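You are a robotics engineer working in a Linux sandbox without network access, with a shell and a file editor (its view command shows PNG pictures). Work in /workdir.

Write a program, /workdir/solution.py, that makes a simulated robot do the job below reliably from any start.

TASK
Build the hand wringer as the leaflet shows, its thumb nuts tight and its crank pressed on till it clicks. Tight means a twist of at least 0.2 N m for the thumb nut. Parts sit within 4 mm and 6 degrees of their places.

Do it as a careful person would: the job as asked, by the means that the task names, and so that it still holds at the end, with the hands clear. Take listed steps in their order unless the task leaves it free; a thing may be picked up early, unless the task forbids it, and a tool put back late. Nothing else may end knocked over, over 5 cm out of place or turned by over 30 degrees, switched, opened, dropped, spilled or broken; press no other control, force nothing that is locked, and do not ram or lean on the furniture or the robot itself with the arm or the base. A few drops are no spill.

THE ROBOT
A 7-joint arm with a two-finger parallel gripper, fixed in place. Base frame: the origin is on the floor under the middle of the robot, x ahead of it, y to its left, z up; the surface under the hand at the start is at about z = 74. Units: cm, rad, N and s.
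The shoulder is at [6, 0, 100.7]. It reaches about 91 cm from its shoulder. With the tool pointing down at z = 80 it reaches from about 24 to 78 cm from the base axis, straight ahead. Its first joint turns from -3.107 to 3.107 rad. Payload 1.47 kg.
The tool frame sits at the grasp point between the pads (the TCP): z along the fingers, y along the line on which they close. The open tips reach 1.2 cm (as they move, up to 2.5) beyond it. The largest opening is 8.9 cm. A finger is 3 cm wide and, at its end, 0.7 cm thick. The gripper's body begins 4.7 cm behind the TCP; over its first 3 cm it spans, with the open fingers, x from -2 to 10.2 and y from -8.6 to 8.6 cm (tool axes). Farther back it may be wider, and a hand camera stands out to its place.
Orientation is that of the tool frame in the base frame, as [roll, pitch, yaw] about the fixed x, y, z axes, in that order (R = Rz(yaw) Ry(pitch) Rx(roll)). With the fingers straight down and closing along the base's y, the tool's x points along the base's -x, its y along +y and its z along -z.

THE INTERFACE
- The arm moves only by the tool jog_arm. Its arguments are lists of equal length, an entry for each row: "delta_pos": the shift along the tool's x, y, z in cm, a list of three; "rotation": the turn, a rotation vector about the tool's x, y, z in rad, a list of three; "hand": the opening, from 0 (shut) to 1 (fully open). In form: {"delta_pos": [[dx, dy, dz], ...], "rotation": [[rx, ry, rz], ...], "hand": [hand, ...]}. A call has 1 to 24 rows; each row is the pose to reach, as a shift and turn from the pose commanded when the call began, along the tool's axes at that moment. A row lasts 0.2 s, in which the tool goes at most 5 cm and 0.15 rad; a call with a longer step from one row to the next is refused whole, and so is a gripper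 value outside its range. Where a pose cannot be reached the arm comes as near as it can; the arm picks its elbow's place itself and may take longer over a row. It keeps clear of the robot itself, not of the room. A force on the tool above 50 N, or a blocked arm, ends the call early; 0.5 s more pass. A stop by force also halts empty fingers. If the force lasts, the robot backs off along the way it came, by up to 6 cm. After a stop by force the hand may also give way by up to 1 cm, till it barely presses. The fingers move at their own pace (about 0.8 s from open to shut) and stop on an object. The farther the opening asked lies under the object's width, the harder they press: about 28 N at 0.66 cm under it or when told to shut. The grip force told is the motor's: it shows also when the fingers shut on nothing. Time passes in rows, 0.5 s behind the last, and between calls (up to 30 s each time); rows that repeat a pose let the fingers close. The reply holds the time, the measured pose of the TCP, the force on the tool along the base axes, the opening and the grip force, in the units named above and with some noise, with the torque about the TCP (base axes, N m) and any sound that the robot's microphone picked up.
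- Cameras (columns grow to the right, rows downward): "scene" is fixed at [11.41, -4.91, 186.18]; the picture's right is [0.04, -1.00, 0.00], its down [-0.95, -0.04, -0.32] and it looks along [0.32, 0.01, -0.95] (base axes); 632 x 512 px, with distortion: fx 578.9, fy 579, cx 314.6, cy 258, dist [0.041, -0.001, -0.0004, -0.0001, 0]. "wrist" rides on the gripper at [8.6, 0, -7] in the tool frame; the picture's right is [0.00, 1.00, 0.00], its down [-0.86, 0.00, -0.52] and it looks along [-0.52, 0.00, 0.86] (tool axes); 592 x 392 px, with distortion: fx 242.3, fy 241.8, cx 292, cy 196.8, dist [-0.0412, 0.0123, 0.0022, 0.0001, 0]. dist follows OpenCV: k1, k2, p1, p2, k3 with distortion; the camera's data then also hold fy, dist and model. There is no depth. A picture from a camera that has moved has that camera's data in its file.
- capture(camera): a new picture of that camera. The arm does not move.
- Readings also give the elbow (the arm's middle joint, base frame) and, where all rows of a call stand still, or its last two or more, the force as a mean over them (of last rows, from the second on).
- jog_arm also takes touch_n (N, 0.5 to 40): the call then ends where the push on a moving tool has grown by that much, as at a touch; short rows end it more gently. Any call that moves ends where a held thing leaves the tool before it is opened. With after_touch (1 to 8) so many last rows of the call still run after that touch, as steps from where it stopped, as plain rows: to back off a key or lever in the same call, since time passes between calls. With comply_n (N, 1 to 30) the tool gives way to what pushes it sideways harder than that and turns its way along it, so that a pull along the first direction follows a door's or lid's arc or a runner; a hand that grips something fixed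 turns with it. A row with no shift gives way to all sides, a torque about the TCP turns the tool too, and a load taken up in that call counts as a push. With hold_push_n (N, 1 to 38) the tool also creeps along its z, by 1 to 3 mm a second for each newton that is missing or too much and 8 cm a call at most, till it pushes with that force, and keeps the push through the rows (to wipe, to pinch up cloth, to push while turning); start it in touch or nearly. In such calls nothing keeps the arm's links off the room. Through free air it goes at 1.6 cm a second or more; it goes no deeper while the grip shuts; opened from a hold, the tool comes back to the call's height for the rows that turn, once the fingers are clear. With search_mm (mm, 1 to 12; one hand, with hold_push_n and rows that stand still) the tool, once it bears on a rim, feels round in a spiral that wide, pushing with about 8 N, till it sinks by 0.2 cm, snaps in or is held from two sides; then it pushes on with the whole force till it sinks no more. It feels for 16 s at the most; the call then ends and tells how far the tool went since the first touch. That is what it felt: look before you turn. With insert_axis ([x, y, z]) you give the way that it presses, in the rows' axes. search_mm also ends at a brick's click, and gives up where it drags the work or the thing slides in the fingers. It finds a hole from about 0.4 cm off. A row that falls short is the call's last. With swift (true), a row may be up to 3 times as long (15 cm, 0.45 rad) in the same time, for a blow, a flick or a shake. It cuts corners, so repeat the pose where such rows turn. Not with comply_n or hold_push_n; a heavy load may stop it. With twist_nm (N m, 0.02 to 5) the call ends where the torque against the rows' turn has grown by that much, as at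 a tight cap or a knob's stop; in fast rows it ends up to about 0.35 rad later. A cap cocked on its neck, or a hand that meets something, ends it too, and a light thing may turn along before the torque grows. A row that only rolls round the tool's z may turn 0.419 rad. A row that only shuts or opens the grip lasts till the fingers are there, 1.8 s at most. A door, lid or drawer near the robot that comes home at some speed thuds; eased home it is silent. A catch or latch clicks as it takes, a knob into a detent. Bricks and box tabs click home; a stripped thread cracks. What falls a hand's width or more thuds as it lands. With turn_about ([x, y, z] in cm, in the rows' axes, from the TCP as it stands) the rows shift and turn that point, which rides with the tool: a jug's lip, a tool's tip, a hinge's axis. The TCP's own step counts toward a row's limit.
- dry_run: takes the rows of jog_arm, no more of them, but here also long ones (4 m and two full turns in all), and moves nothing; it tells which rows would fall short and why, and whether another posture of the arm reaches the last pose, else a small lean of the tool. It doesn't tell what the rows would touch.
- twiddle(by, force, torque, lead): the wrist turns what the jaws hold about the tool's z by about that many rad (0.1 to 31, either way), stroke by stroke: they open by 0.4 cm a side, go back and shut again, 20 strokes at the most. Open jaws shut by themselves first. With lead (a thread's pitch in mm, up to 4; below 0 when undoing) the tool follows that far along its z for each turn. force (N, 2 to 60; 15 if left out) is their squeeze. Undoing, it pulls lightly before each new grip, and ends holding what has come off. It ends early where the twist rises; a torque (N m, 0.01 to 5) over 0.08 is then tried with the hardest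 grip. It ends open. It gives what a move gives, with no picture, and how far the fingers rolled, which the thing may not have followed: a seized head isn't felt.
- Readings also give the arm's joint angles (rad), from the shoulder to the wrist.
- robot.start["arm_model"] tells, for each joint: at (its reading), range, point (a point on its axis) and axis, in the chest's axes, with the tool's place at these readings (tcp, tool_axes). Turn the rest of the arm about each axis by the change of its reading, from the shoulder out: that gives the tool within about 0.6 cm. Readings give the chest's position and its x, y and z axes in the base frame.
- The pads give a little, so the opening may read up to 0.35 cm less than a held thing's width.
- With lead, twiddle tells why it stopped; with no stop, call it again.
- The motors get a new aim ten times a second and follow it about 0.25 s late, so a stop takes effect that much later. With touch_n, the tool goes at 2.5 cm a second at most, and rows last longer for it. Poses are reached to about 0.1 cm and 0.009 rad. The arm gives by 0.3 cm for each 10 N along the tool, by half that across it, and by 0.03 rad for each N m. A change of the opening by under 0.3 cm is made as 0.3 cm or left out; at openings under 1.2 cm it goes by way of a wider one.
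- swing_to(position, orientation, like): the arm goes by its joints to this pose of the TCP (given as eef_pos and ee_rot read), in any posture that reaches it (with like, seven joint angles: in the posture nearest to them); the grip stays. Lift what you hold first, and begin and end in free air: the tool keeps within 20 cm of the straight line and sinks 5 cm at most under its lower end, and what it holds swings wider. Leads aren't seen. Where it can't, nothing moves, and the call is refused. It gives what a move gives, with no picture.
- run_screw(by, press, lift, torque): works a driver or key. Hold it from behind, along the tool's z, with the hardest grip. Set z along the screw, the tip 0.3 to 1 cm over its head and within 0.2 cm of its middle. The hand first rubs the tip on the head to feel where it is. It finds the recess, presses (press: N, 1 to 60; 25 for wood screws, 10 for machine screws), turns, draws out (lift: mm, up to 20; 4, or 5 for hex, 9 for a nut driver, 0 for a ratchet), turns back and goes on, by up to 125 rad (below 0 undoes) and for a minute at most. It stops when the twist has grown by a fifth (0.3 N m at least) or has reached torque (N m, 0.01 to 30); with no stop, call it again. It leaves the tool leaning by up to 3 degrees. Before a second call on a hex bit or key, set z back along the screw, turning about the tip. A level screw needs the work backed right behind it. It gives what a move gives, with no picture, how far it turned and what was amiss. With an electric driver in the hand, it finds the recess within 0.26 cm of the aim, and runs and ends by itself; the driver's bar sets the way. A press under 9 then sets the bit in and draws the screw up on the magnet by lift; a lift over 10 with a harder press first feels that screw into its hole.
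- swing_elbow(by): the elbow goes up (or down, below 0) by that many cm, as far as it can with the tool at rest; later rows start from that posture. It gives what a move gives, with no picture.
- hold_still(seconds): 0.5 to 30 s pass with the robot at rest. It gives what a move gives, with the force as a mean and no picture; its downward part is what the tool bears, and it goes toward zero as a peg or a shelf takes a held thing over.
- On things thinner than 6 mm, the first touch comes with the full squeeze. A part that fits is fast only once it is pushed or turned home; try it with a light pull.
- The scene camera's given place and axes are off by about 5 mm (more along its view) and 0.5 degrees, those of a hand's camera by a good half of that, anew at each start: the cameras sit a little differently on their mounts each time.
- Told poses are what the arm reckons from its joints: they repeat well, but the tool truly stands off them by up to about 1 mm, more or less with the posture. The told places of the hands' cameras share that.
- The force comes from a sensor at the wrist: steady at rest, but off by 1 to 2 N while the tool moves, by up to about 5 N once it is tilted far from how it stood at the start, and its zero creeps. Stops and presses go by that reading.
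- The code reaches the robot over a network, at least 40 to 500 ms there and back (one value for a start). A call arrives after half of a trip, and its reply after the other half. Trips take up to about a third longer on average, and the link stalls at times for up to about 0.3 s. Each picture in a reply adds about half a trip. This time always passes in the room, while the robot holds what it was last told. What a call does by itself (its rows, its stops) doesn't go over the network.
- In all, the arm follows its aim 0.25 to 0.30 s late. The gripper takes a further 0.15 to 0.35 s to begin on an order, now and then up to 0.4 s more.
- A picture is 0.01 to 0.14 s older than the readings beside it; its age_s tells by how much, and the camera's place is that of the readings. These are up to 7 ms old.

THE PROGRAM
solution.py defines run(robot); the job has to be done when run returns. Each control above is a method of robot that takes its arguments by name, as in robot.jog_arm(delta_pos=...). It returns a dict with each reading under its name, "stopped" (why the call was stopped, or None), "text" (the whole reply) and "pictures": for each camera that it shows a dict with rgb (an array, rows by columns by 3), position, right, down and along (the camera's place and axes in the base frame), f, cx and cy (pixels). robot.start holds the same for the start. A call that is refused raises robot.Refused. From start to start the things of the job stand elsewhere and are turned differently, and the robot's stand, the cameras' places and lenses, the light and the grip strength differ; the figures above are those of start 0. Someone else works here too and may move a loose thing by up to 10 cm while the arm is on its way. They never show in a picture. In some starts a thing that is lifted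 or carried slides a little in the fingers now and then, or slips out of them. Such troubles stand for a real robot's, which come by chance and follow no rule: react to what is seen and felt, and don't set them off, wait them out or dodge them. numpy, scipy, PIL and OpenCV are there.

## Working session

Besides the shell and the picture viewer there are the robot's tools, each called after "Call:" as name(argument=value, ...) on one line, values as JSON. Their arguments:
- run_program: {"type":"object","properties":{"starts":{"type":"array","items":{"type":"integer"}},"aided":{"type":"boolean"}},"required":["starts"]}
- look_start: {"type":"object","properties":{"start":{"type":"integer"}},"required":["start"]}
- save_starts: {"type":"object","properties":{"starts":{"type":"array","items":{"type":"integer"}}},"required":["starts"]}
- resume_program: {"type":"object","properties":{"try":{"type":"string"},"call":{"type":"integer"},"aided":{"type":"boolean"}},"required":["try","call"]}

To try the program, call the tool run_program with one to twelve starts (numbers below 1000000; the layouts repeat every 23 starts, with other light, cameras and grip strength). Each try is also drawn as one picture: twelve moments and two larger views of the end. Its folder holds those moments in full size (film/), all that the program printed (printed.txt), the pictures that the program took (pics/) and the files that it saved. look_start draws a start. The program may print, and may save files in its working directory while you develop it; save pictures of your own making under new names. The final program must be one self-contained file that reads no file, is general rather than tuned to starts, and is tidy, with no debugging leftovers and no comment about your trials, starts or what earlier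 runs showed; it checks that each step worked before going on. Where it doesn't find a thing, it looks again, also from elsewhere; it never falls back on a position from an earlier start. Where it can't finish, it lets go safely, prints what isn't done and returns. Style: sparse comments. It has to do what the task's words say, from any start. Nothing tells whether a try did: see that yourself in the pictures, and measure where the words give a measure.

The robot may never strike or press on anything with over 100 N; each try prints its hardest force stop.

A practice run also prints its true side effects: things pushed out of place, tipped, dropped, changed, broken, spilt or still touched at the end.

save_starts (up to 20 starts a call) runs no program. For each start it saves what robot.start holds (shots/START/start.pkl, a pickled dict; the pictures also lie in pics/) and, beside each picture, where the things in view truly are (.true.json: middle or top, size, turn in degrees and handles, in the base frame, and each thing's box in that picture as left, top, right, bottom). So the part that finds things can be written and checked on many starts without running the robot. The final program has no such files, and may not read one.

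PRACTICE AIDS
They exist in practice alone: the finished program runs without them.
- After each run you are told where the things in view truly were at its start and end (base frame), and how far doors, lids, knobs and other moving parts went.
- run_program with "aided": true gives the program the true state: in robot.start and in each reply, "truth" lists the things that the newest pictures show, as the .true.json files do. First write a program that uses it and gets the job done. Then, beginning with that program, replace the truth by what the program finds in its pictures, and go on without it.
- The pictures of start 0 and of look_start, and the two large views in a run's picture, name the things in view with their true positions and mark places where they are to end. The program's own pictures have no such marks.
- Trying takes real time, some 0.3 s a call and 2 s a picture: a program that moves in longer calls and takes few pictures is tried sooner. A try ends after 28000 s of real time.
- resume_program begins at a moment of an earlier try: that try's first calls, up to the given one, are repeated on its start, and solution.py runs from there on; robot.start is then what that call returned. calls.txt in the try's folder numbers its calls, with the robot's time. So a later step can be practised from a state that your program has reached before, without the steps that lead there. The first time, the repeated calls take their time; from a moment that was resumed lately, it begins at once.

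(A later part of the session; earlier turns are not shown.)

```bash
cd /workdir && sed -i 's/for extra in (1.4, 0.7) \* (shut > 0.1):/for extra in (1.4, 0.7) if shut > 0.1 else ():/' src/k_plan.py && export OMP_NUM_THREADS=1 OPENBLAS_NUM_THREADS=1 && python3 tmp/t13.py 94
```

```text
== 94
drip pan t0 1.5+0.0 w5.6/6.3 l-0/-0 p[0.  0.  0.7] 0.2s
al block t0 1.1+0.8 w2.2/3.6 l30/30 p[ 0.  -2.6  3.6] 3.2s
al block t0 1.2+0.7 w2.2/3.6 l-30/-30 p[0.  2.6 2.5] 6.8s
e roller t0 0.3+0.1 w4.0/5.4 l-12/-12 p[ 1.7 -0.  -0.7] 0.1s
en block t90 2.6+1.2 w8.2/8.9 l-30/60 p[0. 0. 2.] 8.7s
en block t0 0.4+0.0 w2.2/3.6 l-0/-0 p[0.  0.  3.3] 1.7s
e roller t0 0.2+0.0 w4.0/5.4 l0/-0 p[ 1.5  0.  -1. ] 0.0s
re block t0 0.4+0.4 w2.1/3.5 l12/12 p[0.  0.  2.3] drop 0.4 2.3s
re block t0 0.3+0.3 w2.1/3.5 l-0/-0 p[0.  0.  2.3] drop 0.4 0.8s
spring t0 0.7+0.6 w1.5/2.9 l-0/0 p[ 0.5 -0.   0.7] 17.0s
spring t0 1.2+0.6 w1.5/2.9 l-0/0 p[ 0.5 -0.   0.7] 12.9s
spring t90 2.6+3.2 w1.5/2.2 l30/-60 p[-0.3  0.   2.2] drop 1.5 1.1s
spring t0 0.7+0.6 w1.5/2.9 l-0/0 p[-0.4  0.4  0.7] 9.8s
bridge t0 0.2+0.0 w1.4/2.8 l-0/-0 p[0.  0.  1.5] 0.1s
humb nut t0 0.6+0.1 w2.6/4.0 l0/0 p[0.  0.  0.5] 0.6s
humb nut t0 0.6+0.1 w2.6/4.0 l0/-0 p[0.  0.  0.5] 0.6s
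humb nut t0 0.6+0.1 w2.6/4.0 l0/-0 p[0.  0.  0.5] 0.9s
humb nut t0 0.6+0.1 w2.6/4.0 l0/0 p[0.  0.  0.5] 0.8s
crank 1.3+0.1 w6.7/8.1 l12/12 p[ 2.1 -0.5 -2.3] 0.1s
crank 1.3+0.1 w6.7/8.1 l12/12 p[ 2.1 -0.5 -2.3] 0.1s
```

```bash
cd /workdir; ls; wc -l src/*.py; cat src/a_base.py src/b_kin.py
```

```text
exp
pics
runs
shots
solution.py
src
start0
tmp
   94 src/a_base.py
   69 src/b_kin.py
  101 src/c_shape.py
  246 src/d_kinds.py
   42 src/e2_colour.py
   88 src/e_view.py
  171 src/f_fit.py
   87 src/g_find.py
  162 src/h_world.py
  131 src/i_arm.py
  187 src/j_sight.py
  184 src/k_plan.py
 1562 total
import collections
import copy
import functools
import itertools
import math

import cv2
import numpy as np
from scipy import ndimage
from scipy.spatial.transform import Rotation

UP = np.array([0.0, 0.0, 1.0])
TABLE, BOARD, BED_TOP = 74.0, 0.9, 2.1
ROD_X, ROD_Y, ROD_TOP, COLLAR = 11.5, 3.0, 17.05, 15.0
OPEN = 8.88
CAMERA = np.array([8.625, 0.0, -7.0])
CAMERA_TILT = 0.5434


class Trouble(Exception):
    """A step did not work."""


def unit(v):
    v = np.asarray(v, float)
    return v / (np.linalg.norm(v, axis=-1, keepdims=True) + 1e-12)


def wrap(a, period=2 * math.pi):
    return (a + period / 2) % period - period / 2


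def turn(w):
    return cv2.Rodrigues(np.asarray(w, float))[0]


def rotvec(R):
    return Rotation.from_matrix(R).as_rotvec()


def rx(a):
    return turn([a, 0, 0])


def ry(a):
    return turn([0, a, 0])


def rz(a):
    return turn([0, 0, a])


def pose(p=(0, 0, 0), R=None):
    T = np.eye(4)
    T[:3, 3] = p
    if R is not None:
        T[:3, :3] = R
    return T


def inv(T):
    return pose(-T[:3, :3].T @ T[:3, 3], T[:3, :3].T)


def apply(T, X):
    return np.asarray(X, float) @ T[:3, :3].T + T[:3, 3]


def moved(T, d):
    return pose(T[:3, 3] + d, T[:3, :3])


def between(A, B, f):
    return pose(A[:3, 3] + f * (B[:3, 3] - A[:3, 3]), A[:3, :3] @ turn(f * rotvec(A[:3, :3].T @ B[:3, :3])))


def apart(A, B):
    return np.linalg.norm(A[:3, 3] - B[:3, 3]), np.linalg.norm(rotvec(A[:3, :3].T @ B[:3, :3]))


def heading(v):
    return math.atan2(v[1], v[0])


def flat(a):
    return np.array([math.cos(a), math.sin(a), 0.0])


def downward(yaw, lean=0.0):
    """Tool axes with the camera facing `yaw` and the fingers leaning that way by `lean`."""
    return rz(yaw) @ ry(-lean) @ np.diag([-1.0, 1.0, -1.0])


LENS = pose(CAMERA, ry(-CAMERA_TILT) @ rz(math.pi / 2))


class Kinematics:
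    def __init__(self, start):
        m = start["arm_model"]
        chest = pose(start["chest position"], np.array(start["chest axes"]).T)
        self.at = np.array(m["at"])
        self.lo, self.hi = np.array(m["range"]).T
        self.point = apply(chest, m["point"])
        self.axis = unit(np.array(m["axis"]) @ chest[:3, :3].T)
        u, _, vt = np.linalg.svd(np.array(m["tool_axes"]).T)
        self.tool = chest @ pose(m["tcp"], u @ vt)
        self.shoulder = self.point[1]

    def forward(self, q):
        R, t = np.eye(3), np.zeros(3)
        points, axes = np.zeros((7, 3)), np.zeros((7, 3))
        for i in range(7):
            points[i], axes[i] = R @ self.point[i] + t, R @ self.axis[i]
            R = R @ turn(self.axis[i] * (q[i] - self.at[i]))
            t = points[i] - R @ self.point[i]
        return pose(t, R) @ self.tool, points, axes

    def links(self, q):
        """The forearm and wrist as balls [x, y, z, radius]."""
        T, points, _ = self.forward(q)
        wrist = points[5] + (points[6] - points[5]) @ (np.eye(3) - np.outer(T[:3, 2], T[:3, 2]))
        X = np.vstack([np.linspace(points[3], points[5], 6), wrist])
        return np.c_[X, np.full(len(X), 6.5)]

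    def descend(self, T, q, rest, margin, anyway=False):
        lo, hi = self.lo + margin, self.hi - margin
        lo[3], hi[3] = 0.68, 2.75
        pull = np.array([0.0, 0.0, 1.0, 0.0, 0.3, 0.0, 0.0])
        q = np.clip(q, lo, hi)
        for i in range(60):
            F, points, axes = self.forward(q)
            e = np.r_[(T[:3, 3] - F[:3, 3]) / 30, cv2.Rodrigues(T[:3, :3] @ F[:3, :3].T)[0].ravel()]
            if i > 12 and e @ e < 1e-7:
                return q
            J = np.vstack([np.cross(axes, F[:3, 3] - points).T / 30, axes.T])
            want = 0.5 * pull * (rest - q) * (i < 12)
            free = np.ones(7)
            for _ in range(3):
                A = J * free
                dq = want * free + A.T @ np.linalg.solve(A @ A.T + 1e-3 * np.eye(6), e - A @ want)
                stuck = ((q <= lo) & (dq < 0)) | ((q >= hi) & (dq > 0))
                if not stuck.any():
                    break
                free[stuck] = 0
            q = np.clip(q + dq * min(1.0, 0.4 / (np.abs(dq).max() + 1e-9)), lo, hi)
        return q if anyway else None

    def solve(self, T, near=None, margin=0.3):
        """Elbow-up joint angles for a tool pose, well inside the limits; None if there are none."""
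        out = heading(T[:3, 3] - self.shoulder)
        roll = wrap(out - heading(T[:3, 0]))
        seeds = [(0.0, roll)]
        if abs(roll) > 2.2:
            seeds += [(s * 0.7, s * 2.5) for s in (-1, 1)] + [(-s * 0.7, s * 2.5) for s in (-1, 1)]
        best, best_cost = None, np.inf
        for swivel, q7 in seeds:
            rest = np.array([out, 0.3, swivel, 1.6, 0.0, 1.2, q7])
            q = self.descend(T, rest.copy(), rest, margin)
            if q is not None:
                cost = abs(q[2]) + abs(q[4]) + (0 if near is None else 0.3 * np.abs(q - near).max())
                if cost < best_cost:
                    best, best_cost = q, cost
        return best
```

```bash
cd /workdir; cat src/c_shape.py src/d_kinds.py
```

```text
class Shape:
    """A part's edges, round outlines and solids, in its own axes."""

    def __init__(self, step=0.3):
        self.step = step
        self.points, self.tangents = np.zeros((0, 3)), np.zeros((0, 3))
        self.cones, self.boxes, self.rounds = [], [], []

    def add(self, points, tangents):
        self.points = np.vstack([self.points, points])
        self.tangents = np.vstack([self.tangents, np.broadcast_to(tangents, points.shape)])

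    def fractions(self, length):
        n = max(2, int(length / self.step + 0.37))
        return ((np.arange(n) + 0.7) / (n + 0.4))[:, None]

    def line(self, a, b):
        a, b = np.array(a, float), np.array(b, float)
        self.add(a + (b - a) * self.fractions(np.linalg.norm(b - a)), unit(b - a))

    def ring(self, centre, axis, radius, start=0.0, sweep=2 * math.pi, n=24):
        u, v = np.eye(3)[(axis + 1) % 3], np.eye(3)[(axis + 2) % 3]
        a = (start + sweep * (np.arange(n) + 0.5) / n)[:, None]
        self.add(centre + radius * (np.cos(a) * u + np.sin(a) * v), np.cos(a) * v - np.sin(a) * u)

    def outline(self, corners, z):
        for a, b in zip(corners, corners[1:] + corners[:1]):
            self.line((*a, z), (*b, z))

    def prism(self, corners, lo, hi):
        self.outline(corners, lo)
        self.outline(corners, hi)
        for c in corners:
            self.line((*c, lo), (*c, hi))

    def box(self, lo, hi):
        self.boxes.append((np.array(lo, float), np.array(hi, float)))

    def rod(self, centre, axis, lo, hi, radius, end_radius=None, rings=(0, 1)):
        ends = [np.array(centre, float) + np.eye(3)[axis] * t for t in (lo, hi)]
        radii = (radius, end_radius or radius)
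        f = self.fractions(hi - lo)
        self.cones.append((ends[0] + (ends[1] - ends[0]) * f, axis, radii[0] + (radii[1] - radii[0]) * f))
        self.rounds.append((np.array(centre, float), axis, lo, hi, sum(radii) / 2))
        for i in rings:
            self.ring(ends[i], axis, radii[i], n=24 if radius > 0.6 else 12)

    def edges(self, eye):
        """Points and tangents of all edges, with the outlines of round solids as seen from `eye`."""
        points, tangents = [self.points], [self.tangents]
        for spine, axis, radius in self.cones:
            a = np.eye(3)[axis]
            d = (eye - spine[0]) * (1 - a)
            s = np.minimum(radius / (np.linalg.norm(d) + 1e-9), 1.0)
            d = unit(d)
            side = np.cross(a, d)
            for sign in (-1, 1):
                points.append(spine + radius * (s * d + sign * np.sqrt(1 - s * s) * side))
                tangents.append(np.broadcast_to(a, spine.shape))
        return np.vstack(points), np.vstack(tangents)

    def entry(self, X, D, grow=0.0):
        """The least t >= 0 at which each ray X + t D is inside a solid; inf if it never is."""
        D = np.where(np.abs(D) < 1e-9, 1e-9, D)
        X = np.broadcast_to(X, D.shape)
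        best = np.full(len(D), np.inf)
        for lo, hi in self.boxes:
            g = np.maximum(grow, (lo - hi) * 0.45)
            a, b = (lo - g - X) / D, (hi + g - X) / D
            near, far = np.maximum(np.minimum(a, b).max(1), 0), np.maximum(a, b).min(1)
            best = np.where(near < far, np.minimum(best, near), best)
        for centre, axis, lo, hi, radius in self.rounds:
            Y = X - centre
            i, j = (axis + 1) % 3, (axis + 2) % 3
            A = D[:, i] ** 2 + D[:, j] ** 2
            B = D[:, i] * Y[:, i] + D[:, j] * Y[:, j]
            root = np.sqrt(np.maximum(B * B - A * (Y[:, i] ** 2 + Y[:, j] ** 2 - (radius + grow) ** 2), 0))
            a, b = (lo - grow - Y[:, axis]) / D[:, axis], (hi + grow - Y[:, axis]) / D[:, axis]
            near = np.maximum(np.maximum(np.minimum(a, b), (-B - root) / A), 0)
            far = np.minimum(np.maximum(a, b), (-B + root) / A)
            best = np.where(near < far, np.minimum(best, near), best)
        return best

    def distance(self, X):
        """Distance of points from the solids, negative inside."""
        best = np.full(len(X), np.inf)
        for lo, hi in self.boxes:
            d = np.maximum(lo - X, X - hi)
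            best = np.minimum(best, np.linalg.norm(np.maximum(d, 0), axis=1) + np.minimum(d.max(1), 0))
        for centre, axis, lo, hi, radius in self.rounds:
            Y = X - centre
            a = np.maximum(lo - Y[:, axis], Y[:, axis] - hi)
            r = np.hypot(Y[:, (axis + 1) % 3], Y[:, (axis + 2) % 3]) - radius
            best = np.minimum(best, np.hypot(np.maximum(a, 0), np.maximum(r, 0)) + np.minimum(np.maximum(a, r), 0))
        return best


def rectangle(x, y):
    return [(-x, -y), (x, -y), (x, y), (-x, y)]


# The closing direction (None: any across the part's axis), the width, and where the fingertips may go:
# spots on the part, with shifts across the fingers and along them.
Grip = collections.namedtuple("Grip", "across width spots sideways deeper", defaults=((0.0,), (0.0,)))


class Kind(Shape):
    """A kind of part: its shape, colours, ways of lying, like turns and places to grip."""

    def __init__(self, name, count, colours, step, axis=None):
        super().__init__(step)
        self.name, self.count, self.colours, self.axis = name, count, colours.split(), axis
        self.rests, self.twins, self.grips = [np.eye(3)], [np.eye(3), rz(math.pi)], []
        self.lookalike = None

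    def hull(self):
        points = [np.array(list(itertools.product(*zip(lo, hi)))) for lo, hi in self.boxes]
        rims = Shape()
        for centre, axis, lo, hi, radius in self.rounds:
            for t in (lo, hi):
                rims.ring(centre + np.eye(3)[axis] * t, axis, radius, start=-math.pi / 16, n=16)
        return np.vstack(points + [rims.points])

    def middle(self):
        return (self.hull.min(0) + self.hull.max(0)) / 2

    def radius(self):
        return np.linalg.norm(self.hull - self.middle, axis=1).max()

    def skin(self):
        return np.vstack([self.hull, self.edges(np.array([70.0, 80.0, 90.0]))[0][::3]])

    def marrow(self):
        X = self.middle + np.ptp(self.hull, axis=0) * (np.random.default_rng(0).random((1500, 3)) - 0.5)
        return X[self.distance(X) < -0.18][:120]

    def resting(self, R, xy, level):
        """The pose with axes R whose middle is over xy and whose lowest point is at `level`."""
        return pose([*(np.asarray(xy[:2]) - (R @ self.middle)[:2]), level - (self.hull @ R[2]).min()], R)


def make_bed():
    k = Kind("bed", 1, "green", 0.6)
    k.box((-14.5, -6.5, 0), (14.5, 6.5, 2.0))
    k.outline(rectangle(14.43, 6.45), 2.0)
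    k.outline(rectangle(9.37, 3.17), 2.36)
    k.outline(rectangle(9.11, 2.91), 2.36)
    for x, y in rectangle(ROD_X, ROD_Y):
        k.rod((x, y, 0), 2, 2.0, ROD_TOP, 0.4, rings=(1,))
    return k


def make_pan():
    k = Kind("drip pan", 1, "pale", 0.5)
    k.box((-8.98, -2.82, 0), (8.98, 2.82, 1.52))
    k.outline(rectangle(8.98, 2.79), 0)
    k.outline(rectangle(8.98, 2.79), 1.52)
    k.outline(rectangle(8.7, 2.58), 1.52)
    k.grips = [Grip(1, 5.6, [(0, 0, 0.7)], (1.5, 0.0))]
    return k


def make_block(name, colour, height, grooves):
    k = Kind(name, 2, colour, 0.3)
    k.box((-1.08, -4.15, 0), (1.08, 4.15, height))
    k.prism(rectangle(1.08, 4.17), 0, height)
    for z, side in itertools.product((0, height), (-1, 1)):
        k.ring((0, side * ROD_Y, z), 2, 0.44, n=12)
        if z in grooves:
            k.line((-1.08, side * 0.56, z), (1.08, side * 0.56, z))
    for z, x in itertools.product(grooves, (-1.08, 1.08)):
        k.ring((x, 0, z), 0, 0.56, math.pi * (z > 0), math.pi, n=6)
    k.rests += [ry(math.pi / 2), rx(math.pi / 2)]
    depths = sorted({round(z, 1) for z in (height - 0.7, height - 1.3, height / 2, 0.7)})
    k.grips = [Grip(0, 2.2, [(0, y, z) for y in (0, -1.3, 1.3, -2.6, 2.6) for z in depths]),
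               Grip(1, 8.25, [(0, 0, z) for z in depths], (0.0, -0.7, 0.7), (0.0, 0.6))]
    return k


def make_pedestal():
    k = make_block("pedestal block", "green", 4.93, [4.93])
    k.rests.append(ry(math.pi))
    k.lookalike = pose((0, 0, 4.93), ry(math.pi))
    return k


def make_wood():
    k = make_block("wooden block", "brown", 4.03, [0, 4.03])
    k.twins += [rx(math.pi), ry(math.pi)]
    return k


def make_pressure():
    k = make_block("pressure block", "red", 1.72, [0])
    k.box((-1.03, -1.27, 1.03), (1.03, 1.27, 3.51))
    k.prism(rectangle(1.03, 1.25), 1.72, 3.51)
    k.grips.append(Grip(0, 2.15, [(0, 0, 2.3)]))
    return k


def make_roller(name, colour, end):
    k = Kind(name, 1, colour, 0.5, axis=0)
    k.rod((0, 0, 0), 0, -9.84, 9.84, 2.0)
    k.rod((0, 0, 0), 0, -10.19, 10.19, 0.84)
    k.rod((0, 0, 0), 0, -12.87, end, 0.5)
    k.grips = [Grip(None, 4.0, [(0, 0, 0)], (1.5, 0.0), (1.0,))]
    return k


def make_drive():
    k = make_roller("drive roller", "pale", 16.35)
    k.rod((0, 0, 0), 0, 14.2, COLLAR, 0.85)
    k.twins, k.lookalike = [np.eye(3)], pose(R=rz(math.pi))
    return k


def make_idle():
    return make_roller("idle roller", "tan", 12.87)


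def make_bridge():
    k = Kind("bridge", 1, "red", 0.4)
    half = [(10.4, -1.5), (10.4, -4.18), (12.6, -4.18), (12.6, 4.18), (10.4, 4.18), (10.4, 1.5)]
    k.prism(half + [(-x, -y) for x, y in half], 0, 0.66)
    k.prism(rectangle(7.42, 0.65), 0.66, 2.42)
    k.box((-12.6, -1.5, 0), (12.6, 1.5, 0.8))
    k.box((10.4, -4.2, 0), (12.6, 4.2, 0.8))
    k.box((-12.6, -4.2, 0), (-10.4, 4.2, 0.8))
    k.box((-7.5, -0.7, 0), (7.5, 0.7, 2.6))
    for x, y in rectangle(ROD_X, ROD_Y):
        k.ring((x, y, 0.66), 2, 0.45, n=12)
    k.grips = [Grip(1, 1.4, [(0, 0, z) for z in (1.1, 1.5, 1.9)])]
    return k


def make_spring():
    k = Kind("spring", 4, "black", 0.2, axis=2)
    k.rod((0, 0, 0), 2, 0, 2.25, 0.72)
    k.rests.append(ry(math.pi / 2))
    k.twins = [np.eye(3), rx(math.pi)]
    k.grips = [Grip(None, 1.5, [(0, 0, 1.15)], (0.0, -0.5, 0.5, -1.0, 1.0), (0.0, 0.45))]
    return k


def make_nut():
    k = Kind("thumb nut", 4, "brass", 0.2, axis=2)
    k.rod((0, 0, 0), 2, 0.43, 1.54, 1.28)
    k.rod((0, 0, 0), 2, 0, 0.43, 0.84, rings=(0,))
    for z in (0, 1.54):
        k.ring((0, 0, z), 2, 0.38, n=12)
    k.rests += [ry(math.pi / 2), ry(math.pi)]
    k.grips = [Grip(None, 2.6, [(0, 0, 1.0)], (0.0, -0.5, 0.5, -1.0, 1.0), (0.0, 0.45))]
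    k.twins, k.lookalike = [np.eye(3)], pose((0, 0, 1.54), ry(math.pi))
    return k


def make_crank():
    k = Kind("crank", 1, "red brown", 0.25)
    k.rod((0, 0, 0), 0, 0, 1.83, 1.06)
    k.ring((0, 0, 0), 0, 0.61, n=12)
    k.box((0.92, -0.7, -4.6), (1.52, 0.7, 0))
    for x, y in itertools.product((0.92, 1.52), (-0.7, 0.7)):
        k.line((x, y, -0.9), (x, y, -3.9))
    k.rod((0, 0, -4.6), 0, 0.84, 1.56, 0.95)
    k.rod((0, 0, -4.6), 0, 1.7, 3.0, 0.75, 0.88, rings=())
    k.rod((0, 0, -4.6), 0, 3.0, 4.5, 0.88, 1.0, rings=())
    k.rod((0, 0, -4.6), 0, 4.5, 6.0, 1.0, 1.05, rings=())
    k.rod((0, 0, -4.6), 0, 6.0, 6.47, 0.86, rings=(1,))
    k.rests = [rx(math.pi / 2), rx(-math.pi / 2)]
    k.grips = [Grip(2, 6.7, [(x, 0, -2.27) for x in (1.8, 2.2)], deeper=(0.67,))]
    k.twins = [np.eye(3)]
    return k


def make_leaflet():
    k = Kind("leaflet", 1, "pale", 0.8)
    k.box((0, -21, 0), (0.4, 21, 29.7))
    for y, z in ((-21, 0.2), (21, 29.7)):
        k.line((0, -21, z), (0, 21, z))
        k.line((0, y, 0), (0, y, 29.7))
    k.rests = [ry(math.pi / 6)]
    k.twins = [np.eye(3)]
    return k


def make_fingers():
    """The outline of the open fingers, in the tool's axes."""
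    k = Kind("fingers", 1, "black", 0.1)
    k.box((-2, -5, -8), (3, 5, -4.7))
    for side in (-1, 1):
        k.line((1.56, side * 4.7, 1.01), (1.56, side * 5.1, 1.01))
        k.line((1.1, side * 4.39, 0.97), (-1.1, side * 4.39, 0.97))
        k.line((-1.3, side * 4.39, 0.8), (-1.3, side * 4.39, -1.2))
        k.line((1.56, side * 5.15, 1.0), (1.56, side * 5.15, 0.0))
    return k


def make_board(name, half_width, pegs):
    k = Kind(name, 1, "wood", 0.8)
    k.box((-17, -half_width, 0), (17, half_width, BOARD))
    k.outline(rectangle(17, half_width), BOARD)
    for y in pegs:
        k.rod((2.5, y, 0), 2, BOARD, BOARD + 1.0, 0.25, rings=(1,))
        k.twins, k.lookalike = [np.eye(3)], pose(R=rz(math.pi))
    return k


BED, PAN, BRIDGE, CRANK, LEAFLET = make_bed(), make_pan(), make_bridge(), make_crank(), make_leaflet()
PEDESTAL, WOOD, PRESSURE = make_pedestal(), make_wood(), make_pressure()
DRIVE, IDLE, SPRING, NUT = make_drive(), make_idle(), make_spring(), make_nut()
FINGERS = make_fingers()
BOARDS = [make_board("roller board", 15, ()), make_board("parts board", 13, (-8.7, -2.9, 2.9, 8.7))]
SCENERY = [LEAFLET] + BOARDS
PARTS = [BRIDGE, DRIVE, IDLE, PAN, PEDESTAL, WOOD, PRESSURE, CRANK, NUT, SPRING]


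class Thing:
    def __init__(self, kind, T):
        self.kind, self.T = kind, T
        self.score, self.evidence, self.seat = 0.0, 0.0, None

    @property
    def middle(self):
        return apply(self.T, self.kind.middle)

    def distance(self, X):
        return self.kind.distance(apply(inv(self.T), X))

    def beyond(self, xy):
        """How far points lie outside the footprint of a board or the bed."""
        return (np.abs((xy - self.T[:2, 3]) @ self.T[:2, :2]) - self.kind.boxes[0][1][:2]).max(-1)

    def entry(self, X, D, grow=0.0):
        back = inv(self.T)
        return self.kind.entry(apply(back, X), D @ back[:3, :3].T, grow)

    def clashes(self, other):
        if np.linalg.norm(self.middle - other.middle) > self.kind.radius + other.kind.radius:
            return False
        return any(b.distance(apply(a.T, a.kind.marrow)).min() < -0.15 for a, b in ((self, other), (other, self)))
```

```bash
cd /workdir; cat src/h_world.py src/i_arm.py
```

```text
def tip(opening):
    """How far the fingertips reach beyond the TCP."""
    return math.sqrt(5.47 ** 2 - (opening / 2 - 0.9) ** 2) - 2.96


@functools.lru_cache(maxsize=None)
def hand_balls(opening):
    """The gripper as balls [x, y, z, radius] in the tool's axes."""
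    w, t, balls = opening / 2, tip(opening), []

    def grid(xs, ys, zs, radius):
        balls.extend((x, side * y, z, radius) for x in xs for y in ys for z in zs for side in (-1, 1))

    def link(a, b, radius):
        for f in (0.25, 0.5, 0.75, 1.0):
            grid((-0.6, 0.6), [a[0] + f * (b[0] - a[0])], [a[1] + f * (b[1] - a[1])], radius)

    grid(np.linspace(-1.5, 1.5, 7), (w, w + 0.7), [t], 0.0)
    grid(np.linspace(-1.15, 1.15, 5), [w + 0.35], t - np.linspace(0.35, 3.55, 6), 0.35)
    grid((-0.35, 0.35), [w + 0.85], t - np.linspace(1.35, 3.9, 4), 0.45)
    knuckle, bulge = (w + 1.0, t - 4.5), (min(w + 4.2, 7.8), t - 7.2)
    grid((-0.65, 0.65), [knuckle[0]], [knuckle[1]], 0.65)
    link(knuckle, (2.0, -7.4), 0.7)
    link(knuckle, bulge, 0.8)
    link(bulge, (3.5, -9.0), 0.8)
    grid((-1.2, -0.05, 1.1, 2.2), np.linspace(0.5, 4.3, 5), [-5.5], 0.8)
    grid((-0.9, 0.5, 1.9), np.linspace(0.7, 4.0, 3), [-7.0], 1.1)
    grid((-1.7, 1.7), (1.0, 3.1), (-10.0, -12.5, -15.0), 2.1)
    grid([-4.1], [0.9], (-9.4, -10.6), 1.3)
    grid([9.3], [0.6], [-7.9], 1.9)
    link((0.5, -12.0), (0.5, -22.0), 4.2)
    balls.extend((x, 0.0, z, 1.5) for x, z in ((5.0, -11.5), (7.3, -10.0)))
    return np.array(balls)


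class World:
    """What stands on the table, as last seen."""

    def __init__(self):
        self.things, self.dropped = [], False

    def of(self, kind):
        return [t for t in self.things if t.kind is kind]

    def loose(self):
        return [t for t in self.things if t.kind in PARTS and t.seat is None]

    def levels(self, kind, xy):
        """The heights at which a kind may lie, each with the cells where it may."""
        boards = [t for t in self.things if t.kind in BOARDS]
        if kind not in PARTS:
            return [(TABLE, True)]
        slack = min(2.0, 0.4 * kind.radius)
        on_bed = [(TABLE + BED_TOP, bed.beyond(xy) < 0) for bed in self.of(BED) if self.dropped]
        if len(boards) < len(BOARDS):
            return [(TABLE, True), (TABLE + BOARD, True)] + on_bed
        out = np.min([b.beyond(xy) for b in boards], axis=0)
        return [(TABLE, out > -slack), (TABLE + BOARD, out < slack)] + on_bed

    @staticmethod
    def propped(thing, others):
        """Whether a tilted thing stands on something and leans on something."""
        X = apply(thing.T, thing.kind.skin)
        low = X[:, 2].min()
        X = X[X[:, 2] > low + 0.35]
        return low > TABLE - 0.25 and any(o.distance(X).min() < 0.2 for o in others)

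    def settle(self, thing, views, others, close):
        """Fits a guess to the pictures: level first, then free to tilt if that suits clearly better."""
        kind, (x, y, _, _, _, spin) = thing.kind, np.eye(6)
        upright = kind.axis is not None and abs(thing.T[2, kind.axis]) > 0.9
        for half, n in [(1.6, 13), (0.5, 9)] if kind.radius > 8 else [(0.45, 9)]:
            spans = [(x, half, n), (y, half, n)] + [(spin, min(0.25, half / kind.radius), n)] * (not upright)
            leap(thing, views, others, lattice(*spans), 5 + 8 * half + 6 * close, 0.5 + half)
        refine(thing, views, others, firmness(1.0, 0.002, 0.05, 0.2), (2, 1.5, 1.5))
        if not judge(thing, views, others):
            return False
        if close and kind in PARTS and thing.score > 0.15 and not (kind is SPRING and upright):
            free = Thing(kind, thing.T)
            refine(free, views, others, firmness(1.0, 0.3, 0.5, 0.2), (7, 6, 5, 4, 3, 3, 2, 2, 1.5))
            if self.propped(free, others) and judge(free, views, others) and free.score > thing.score + 0.05:
                thing.T, thing.score, thing.evidence = free.T, free.score, free.evidence
        return True

    def guess(self, views, kinds, centre, radius, close, firm):
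        reach = radius + max(k.radius for k in kinds)
        eyes = np.array([v.eye for v in views])
        span = 150 if kinds == [LEAFLET] else eyes[:, 2].max() - TABLE + 5
        lo = np.maximum(centre - reach, eyes.min(0) - span)[:2]
        hi = np.minimum(centre + reach, eyes.max(0) + span)[:2]
        scans = functools.lru_cache(maxsize=None)(lambda cell: Scan(views, lo, hi, cell))
        for kind in kinds:
            scan = scans(0.5 if kind.radius > 8 else 0.2 if close else 0.25)
            area = np.linalg.norm(scan.xy - centre[:2], axis=2) < radius
            area &= np.linalg.norm(scan.xy, axis=2) > (55 if kind is LEAFLET else 20)
            guesses = [g for level, cells in self.levels(kind, scan.xy)
                       for g in scan.guesses(kind, level, area & cells, kind.count + 2)]
            guesses = (Thing(kind, T) for _, T in sorted(guesses, key=lambda g: -g[0]))
            guesses = (g for g in guesses if not any(g.clashes(t) for t in firm if t.kind not in BOARDS))
            yield from itertools.islice(guesses, 4 + (3 if close else 5) * kind.count)

    def detect(self, views, kinds, centre, radius, close=False):
        """Looks afresh for things of these kinds within `radius` of `centre`."""
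        def fit(thing):
            return self.settle(thing, views, firm + [o for o in old if not o.clashes(thing)], close)

        old = [t for t in self.things if t.kind in kinds and t.seat is None
               and np.linalg.norm((t.middle - centre)[:2]) < radius]
        firm = [t for t in self.things if t not in old]
        again = [Thing(t.kind, t.T) for t in old]
        in_view = [fit(t) for t in again]
        found = list(itertools.compress(again, in_view))
        found += filter(fit, list(self.guess(views, kinds, centre, radius, close, firm)))
        found += filter(fit, [Thing(t.kind, t.T @ t.kind.lookalike) for t in found
                              if t.score > 0.25 and t.kind.lookalike is not None])
        self.things = firm + [t for t, seen in zip(old, in_view) if not seen]
        for thing in sorted(found, key=lambda t: -t.evidence * (1.1 if t.T[2, 2] > 0.9 else 1)):
            spare = len(self.of(thing.kind)) - thing.kind.count
            if close:
                needed = 0.45 if spare >= 0 and not any(thing.clashes(t) for t in old) else 0.3
            else:
                needed = 0.25 if spare < (2 if thing.kind.count > 2 else 0) else 1.0
            if thing.score > needed and not any(thing.clashes(t) for t in self.things
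                                                if (t.kind in BOARDS) == (thing.kind in BOARDS)):
                self.things.append(thing)

    def clearance(self, balls, skip=(), enough=5.0):
        X, radii = balls[:, :3], balls[:, 3]
        best = min(enough, (X[:, 2] - radii).min() - TABLE)
        lo, hi = (X - radii[:, None]).min(0), (X + radii[:, None]).max(0)
        for thing in self.things:
            if thing not in skip and np.maximum(lo - thing.middle, thing.middle - hi).max() < thing.kind.radius + enough:
                local = apply(inv(thing.T), X)
                gap = np.maximum(np.abs(local - thing.kind.middle) - np.ptp(thing.kind.hull, axis=0) / 2, 0)
                near = np.linalg.norm(gap, axis=1) - radii < max(best, 0.01)
                if near.any():
                    best = min(best, (thing.kind.distance(local[near]) - radii[near]).min())
        return best

    def headroom(self, balls):
        """The gap over anything that may have been pushed into the way unseen."""
        floor = TABLE + 4
        for bed in self.of(BED):
            floor = np.where(bed.beyond(balls[:, :2]) - balls[:, 3] < 7, TABLE + ROD_TOP - 1, floor)
        return (balls[:, 2] - balls[:, 3] - floor).min()

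    def move_bed(self, T):
        bed = self.of(BED)[0]
        bed.T = T
        for thing in self.things:
            if thing.seat is not None:
                thing.T = T @ thing.seat


def placed(T, balls):
    return np.c_[apply(T, balls[:, :3]), balls[:, 3]]


def specks(points):
    return np.c_[points, np.zeros(len(points))]


class Lost(Trouble):
    """The held part left the fingers."""


class Arm:
    """Moves the hand, keeping it and its load clear of what is known."""

    def __init__(self, robot, world):
        self.robot, self.world, self.kin = robot, world, Kinematics(robot.start)
        self.load, self.grasp = None, None
        self.read(robot.start)
        self.aim = self.T
        self.opening = 0.0 if self.reply["gripper_force"] > 10 else min(OPEN, self.width)

    def read(self, reply):
        self.reply = reply
        self.T = pose(reply["eef_pos"], Rotation.from_euler("xyz", reply["ee_rot"]).as_matrix())
        self.q, self.width = np.array(reply["joint angles"]), reply["grip_width"]
        self.force = np.array(reply.get("mean force", reply["ft_force"]))
        self.stopped, self.heard = reply["stopped"] or "", str(reply.get("heard", ""))
        if self.load:
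            self.load.T = self.T @ inv(self.grasp)

    def after(self, reply, goal):
        self.read(reply)
        self.aim = goal if not self.stopped and apart(goal, self.T)[0] < 0.18 else self.T
        if self.load and ("left the tool" in self.stopped or (self.opening == 0 and self.width < 0.5)):
            name, self.load = self.load.kind.name, None
            raise Lost(f"the {name} slipped out of the fingers")
        return not self.stopped

    def rows(self, poses, **options):
        """Runs through the poses; False if something stopped the tool."""
        for i in range(0, len(poses), 24):
            steps = [inv(self.aim) @ T for T in poses[i:i + 24]]
            reply = self.robot.jog_arm(delta_pos=[D[:3, 3].tolist() for D in steps],
                                       rotation=[rotvec(D[:3, :3]).tolist() for D in steps],
                                       hand=[self.opening / OPEN] * len(steps), **options)
            if not self.after(reply, poses[i:i + 24][-1]):
                return False
        return True

    def line(self, T, step=3.0, rest=0, **options):
        far, angle = apart(self.aim, T)
        n = int(max(far / step, angle / 0.12)) + 1
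        return self.rows([between(self.aim, T, (i + 1) / n) for i in range(n)] + [T] * rest, **options)

    def grip(self, opening):
        self.opening = min(OPEN, opening)
        self.rows([self.aim] * 3)

    def room(self, T, q=None, opening=None):
        """The least gap between the known things and the hand at T, with its load and forearm."""
        balls = [placed(T, hand_balls(round(self.width if opening is None else opening, 1)))]
        if self.load:
            balls.append(specks(apply(T @ inv(self.grasp), self.load.kind.skin)))
        if q is not None:
            balls.append(self.kin.links(q))
        return self.world.clearance(np.vstack(balls), skip=[self.load])

    def clear_line(self, A, B, margin):
        far, angle = apart(A, B)
        n = int(max(far / 2, angle / 0.15)) + 1
        ends = min(self.room(A), self.room(B))
        return all(self.room(between(A, B, i / n)) >= min(margin, ends - 0.15) for i in range(1, n))

    def gate(self, T, height):
        """A pose at `height` or more over T, drawn in towards the shoulder as far as needed, and its joints."""
        inward = -unit((T[:3, 3] - self.kin.shoulder) * [1, 1, 0])
        for pull in (0, 3, 6, 10, 15):
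            G = moved(T, UP * max(0.0, height - T[2, 3]) + inward * pull)
            q = self.kin.solve(G, self.q)
            if q is not None and self.clear_line(T, G, 1.0):
                return G, q
        return None, None

    def sweep(self, a, b):
        """Waypoints for going by the joints from a to b; None if that passes close to anything."""
        n = int(np.abs(b - a).max() / 0.05) + 2
        path = [a + (b - a) * f for f in np.linspace(0, 1, n)]
        poses = [self.kin.forward(q)[0] for q in path]
        if any(self.room(T, q) < 3.0 for T, q in zip(poses, path)):
            return None
        for pieces in range(1, 6):
            marks = np.linspace(0, n - 1, pieces + 1).round().astype(int)
            if all(self.bow(poses[i:j + 1]) < 9 for i, j in zip(marks, marks[1:])):
                break
        return [(poses[i], path[i]) for i in marks[1:]]

    @staticmethod
    def bow(poses):
        X = np.array([T[:3, 3] for T in poses])
        sag = min(X[0, 2], X[-1, 2]) - X[:, 2].min()
        return max(np.linalg.norm(X - np.linspace(X[0], X[-1], len(X)), axis=1).max(), 3 * sag)

    def swing(self, T, q):
        try:
            reply = self.robot.swing_to(position=T[:3, 3].tolist(), like=q.tolist(),
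                                        orientation=Rotation.from_matrix(T[:3, :3]).as_euler("xyz").tolist())
        except self.robot.Refused as why:
            raise Trouble(f"a swing was refused: {why}")
        if not self.after(reply, T):
            raise Trouble(f"a swing was stopped: {self.stopped}")

    def travel(self, T):
        """Goes to T through free air."""
        q = self.kin.solve(T, self.q)
        if q is None:
            raise Trouble("a pose is out of reach")
        if np.abs(q - self.q).max() > 0.9 or apart(self.aim, T)[0] > 25 or not self.clear_line(self.aim, T, 2.0):
            self.cross(T)
        if apart(self.aim, T) > (0.01, 0.0) and not self.line(T):
            raise Trouble(f"the way was blocked: {self.stopped}")
        if apart(self.T, T)[0] > 0.5:
            raise Trouble("the arm fell short")

    def cross(self, T):
        for height in np.arange(min(self.aim[2, 3], T[2, 3]), TABLE + 45, 3.0):
            (A, _), (B, b) = self.gate(self.aim, height), self.gate(T, height)
            if A is None or B is None:
                continue
            stops = self.sweep(self.kin.descend(A, self.q, self.q, 0.0, True), b)
            if stops:
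                if apart(self.aim, A)[0] > 0.01 and not self.line(A):
                    raise Trouble(f"the way up was blocked: {self.stopped}")
                for stop in stops[:-1] + [(B, b)]:
                    self.swing(*stop)
                return
        raise Trouble("there is no free way")
```

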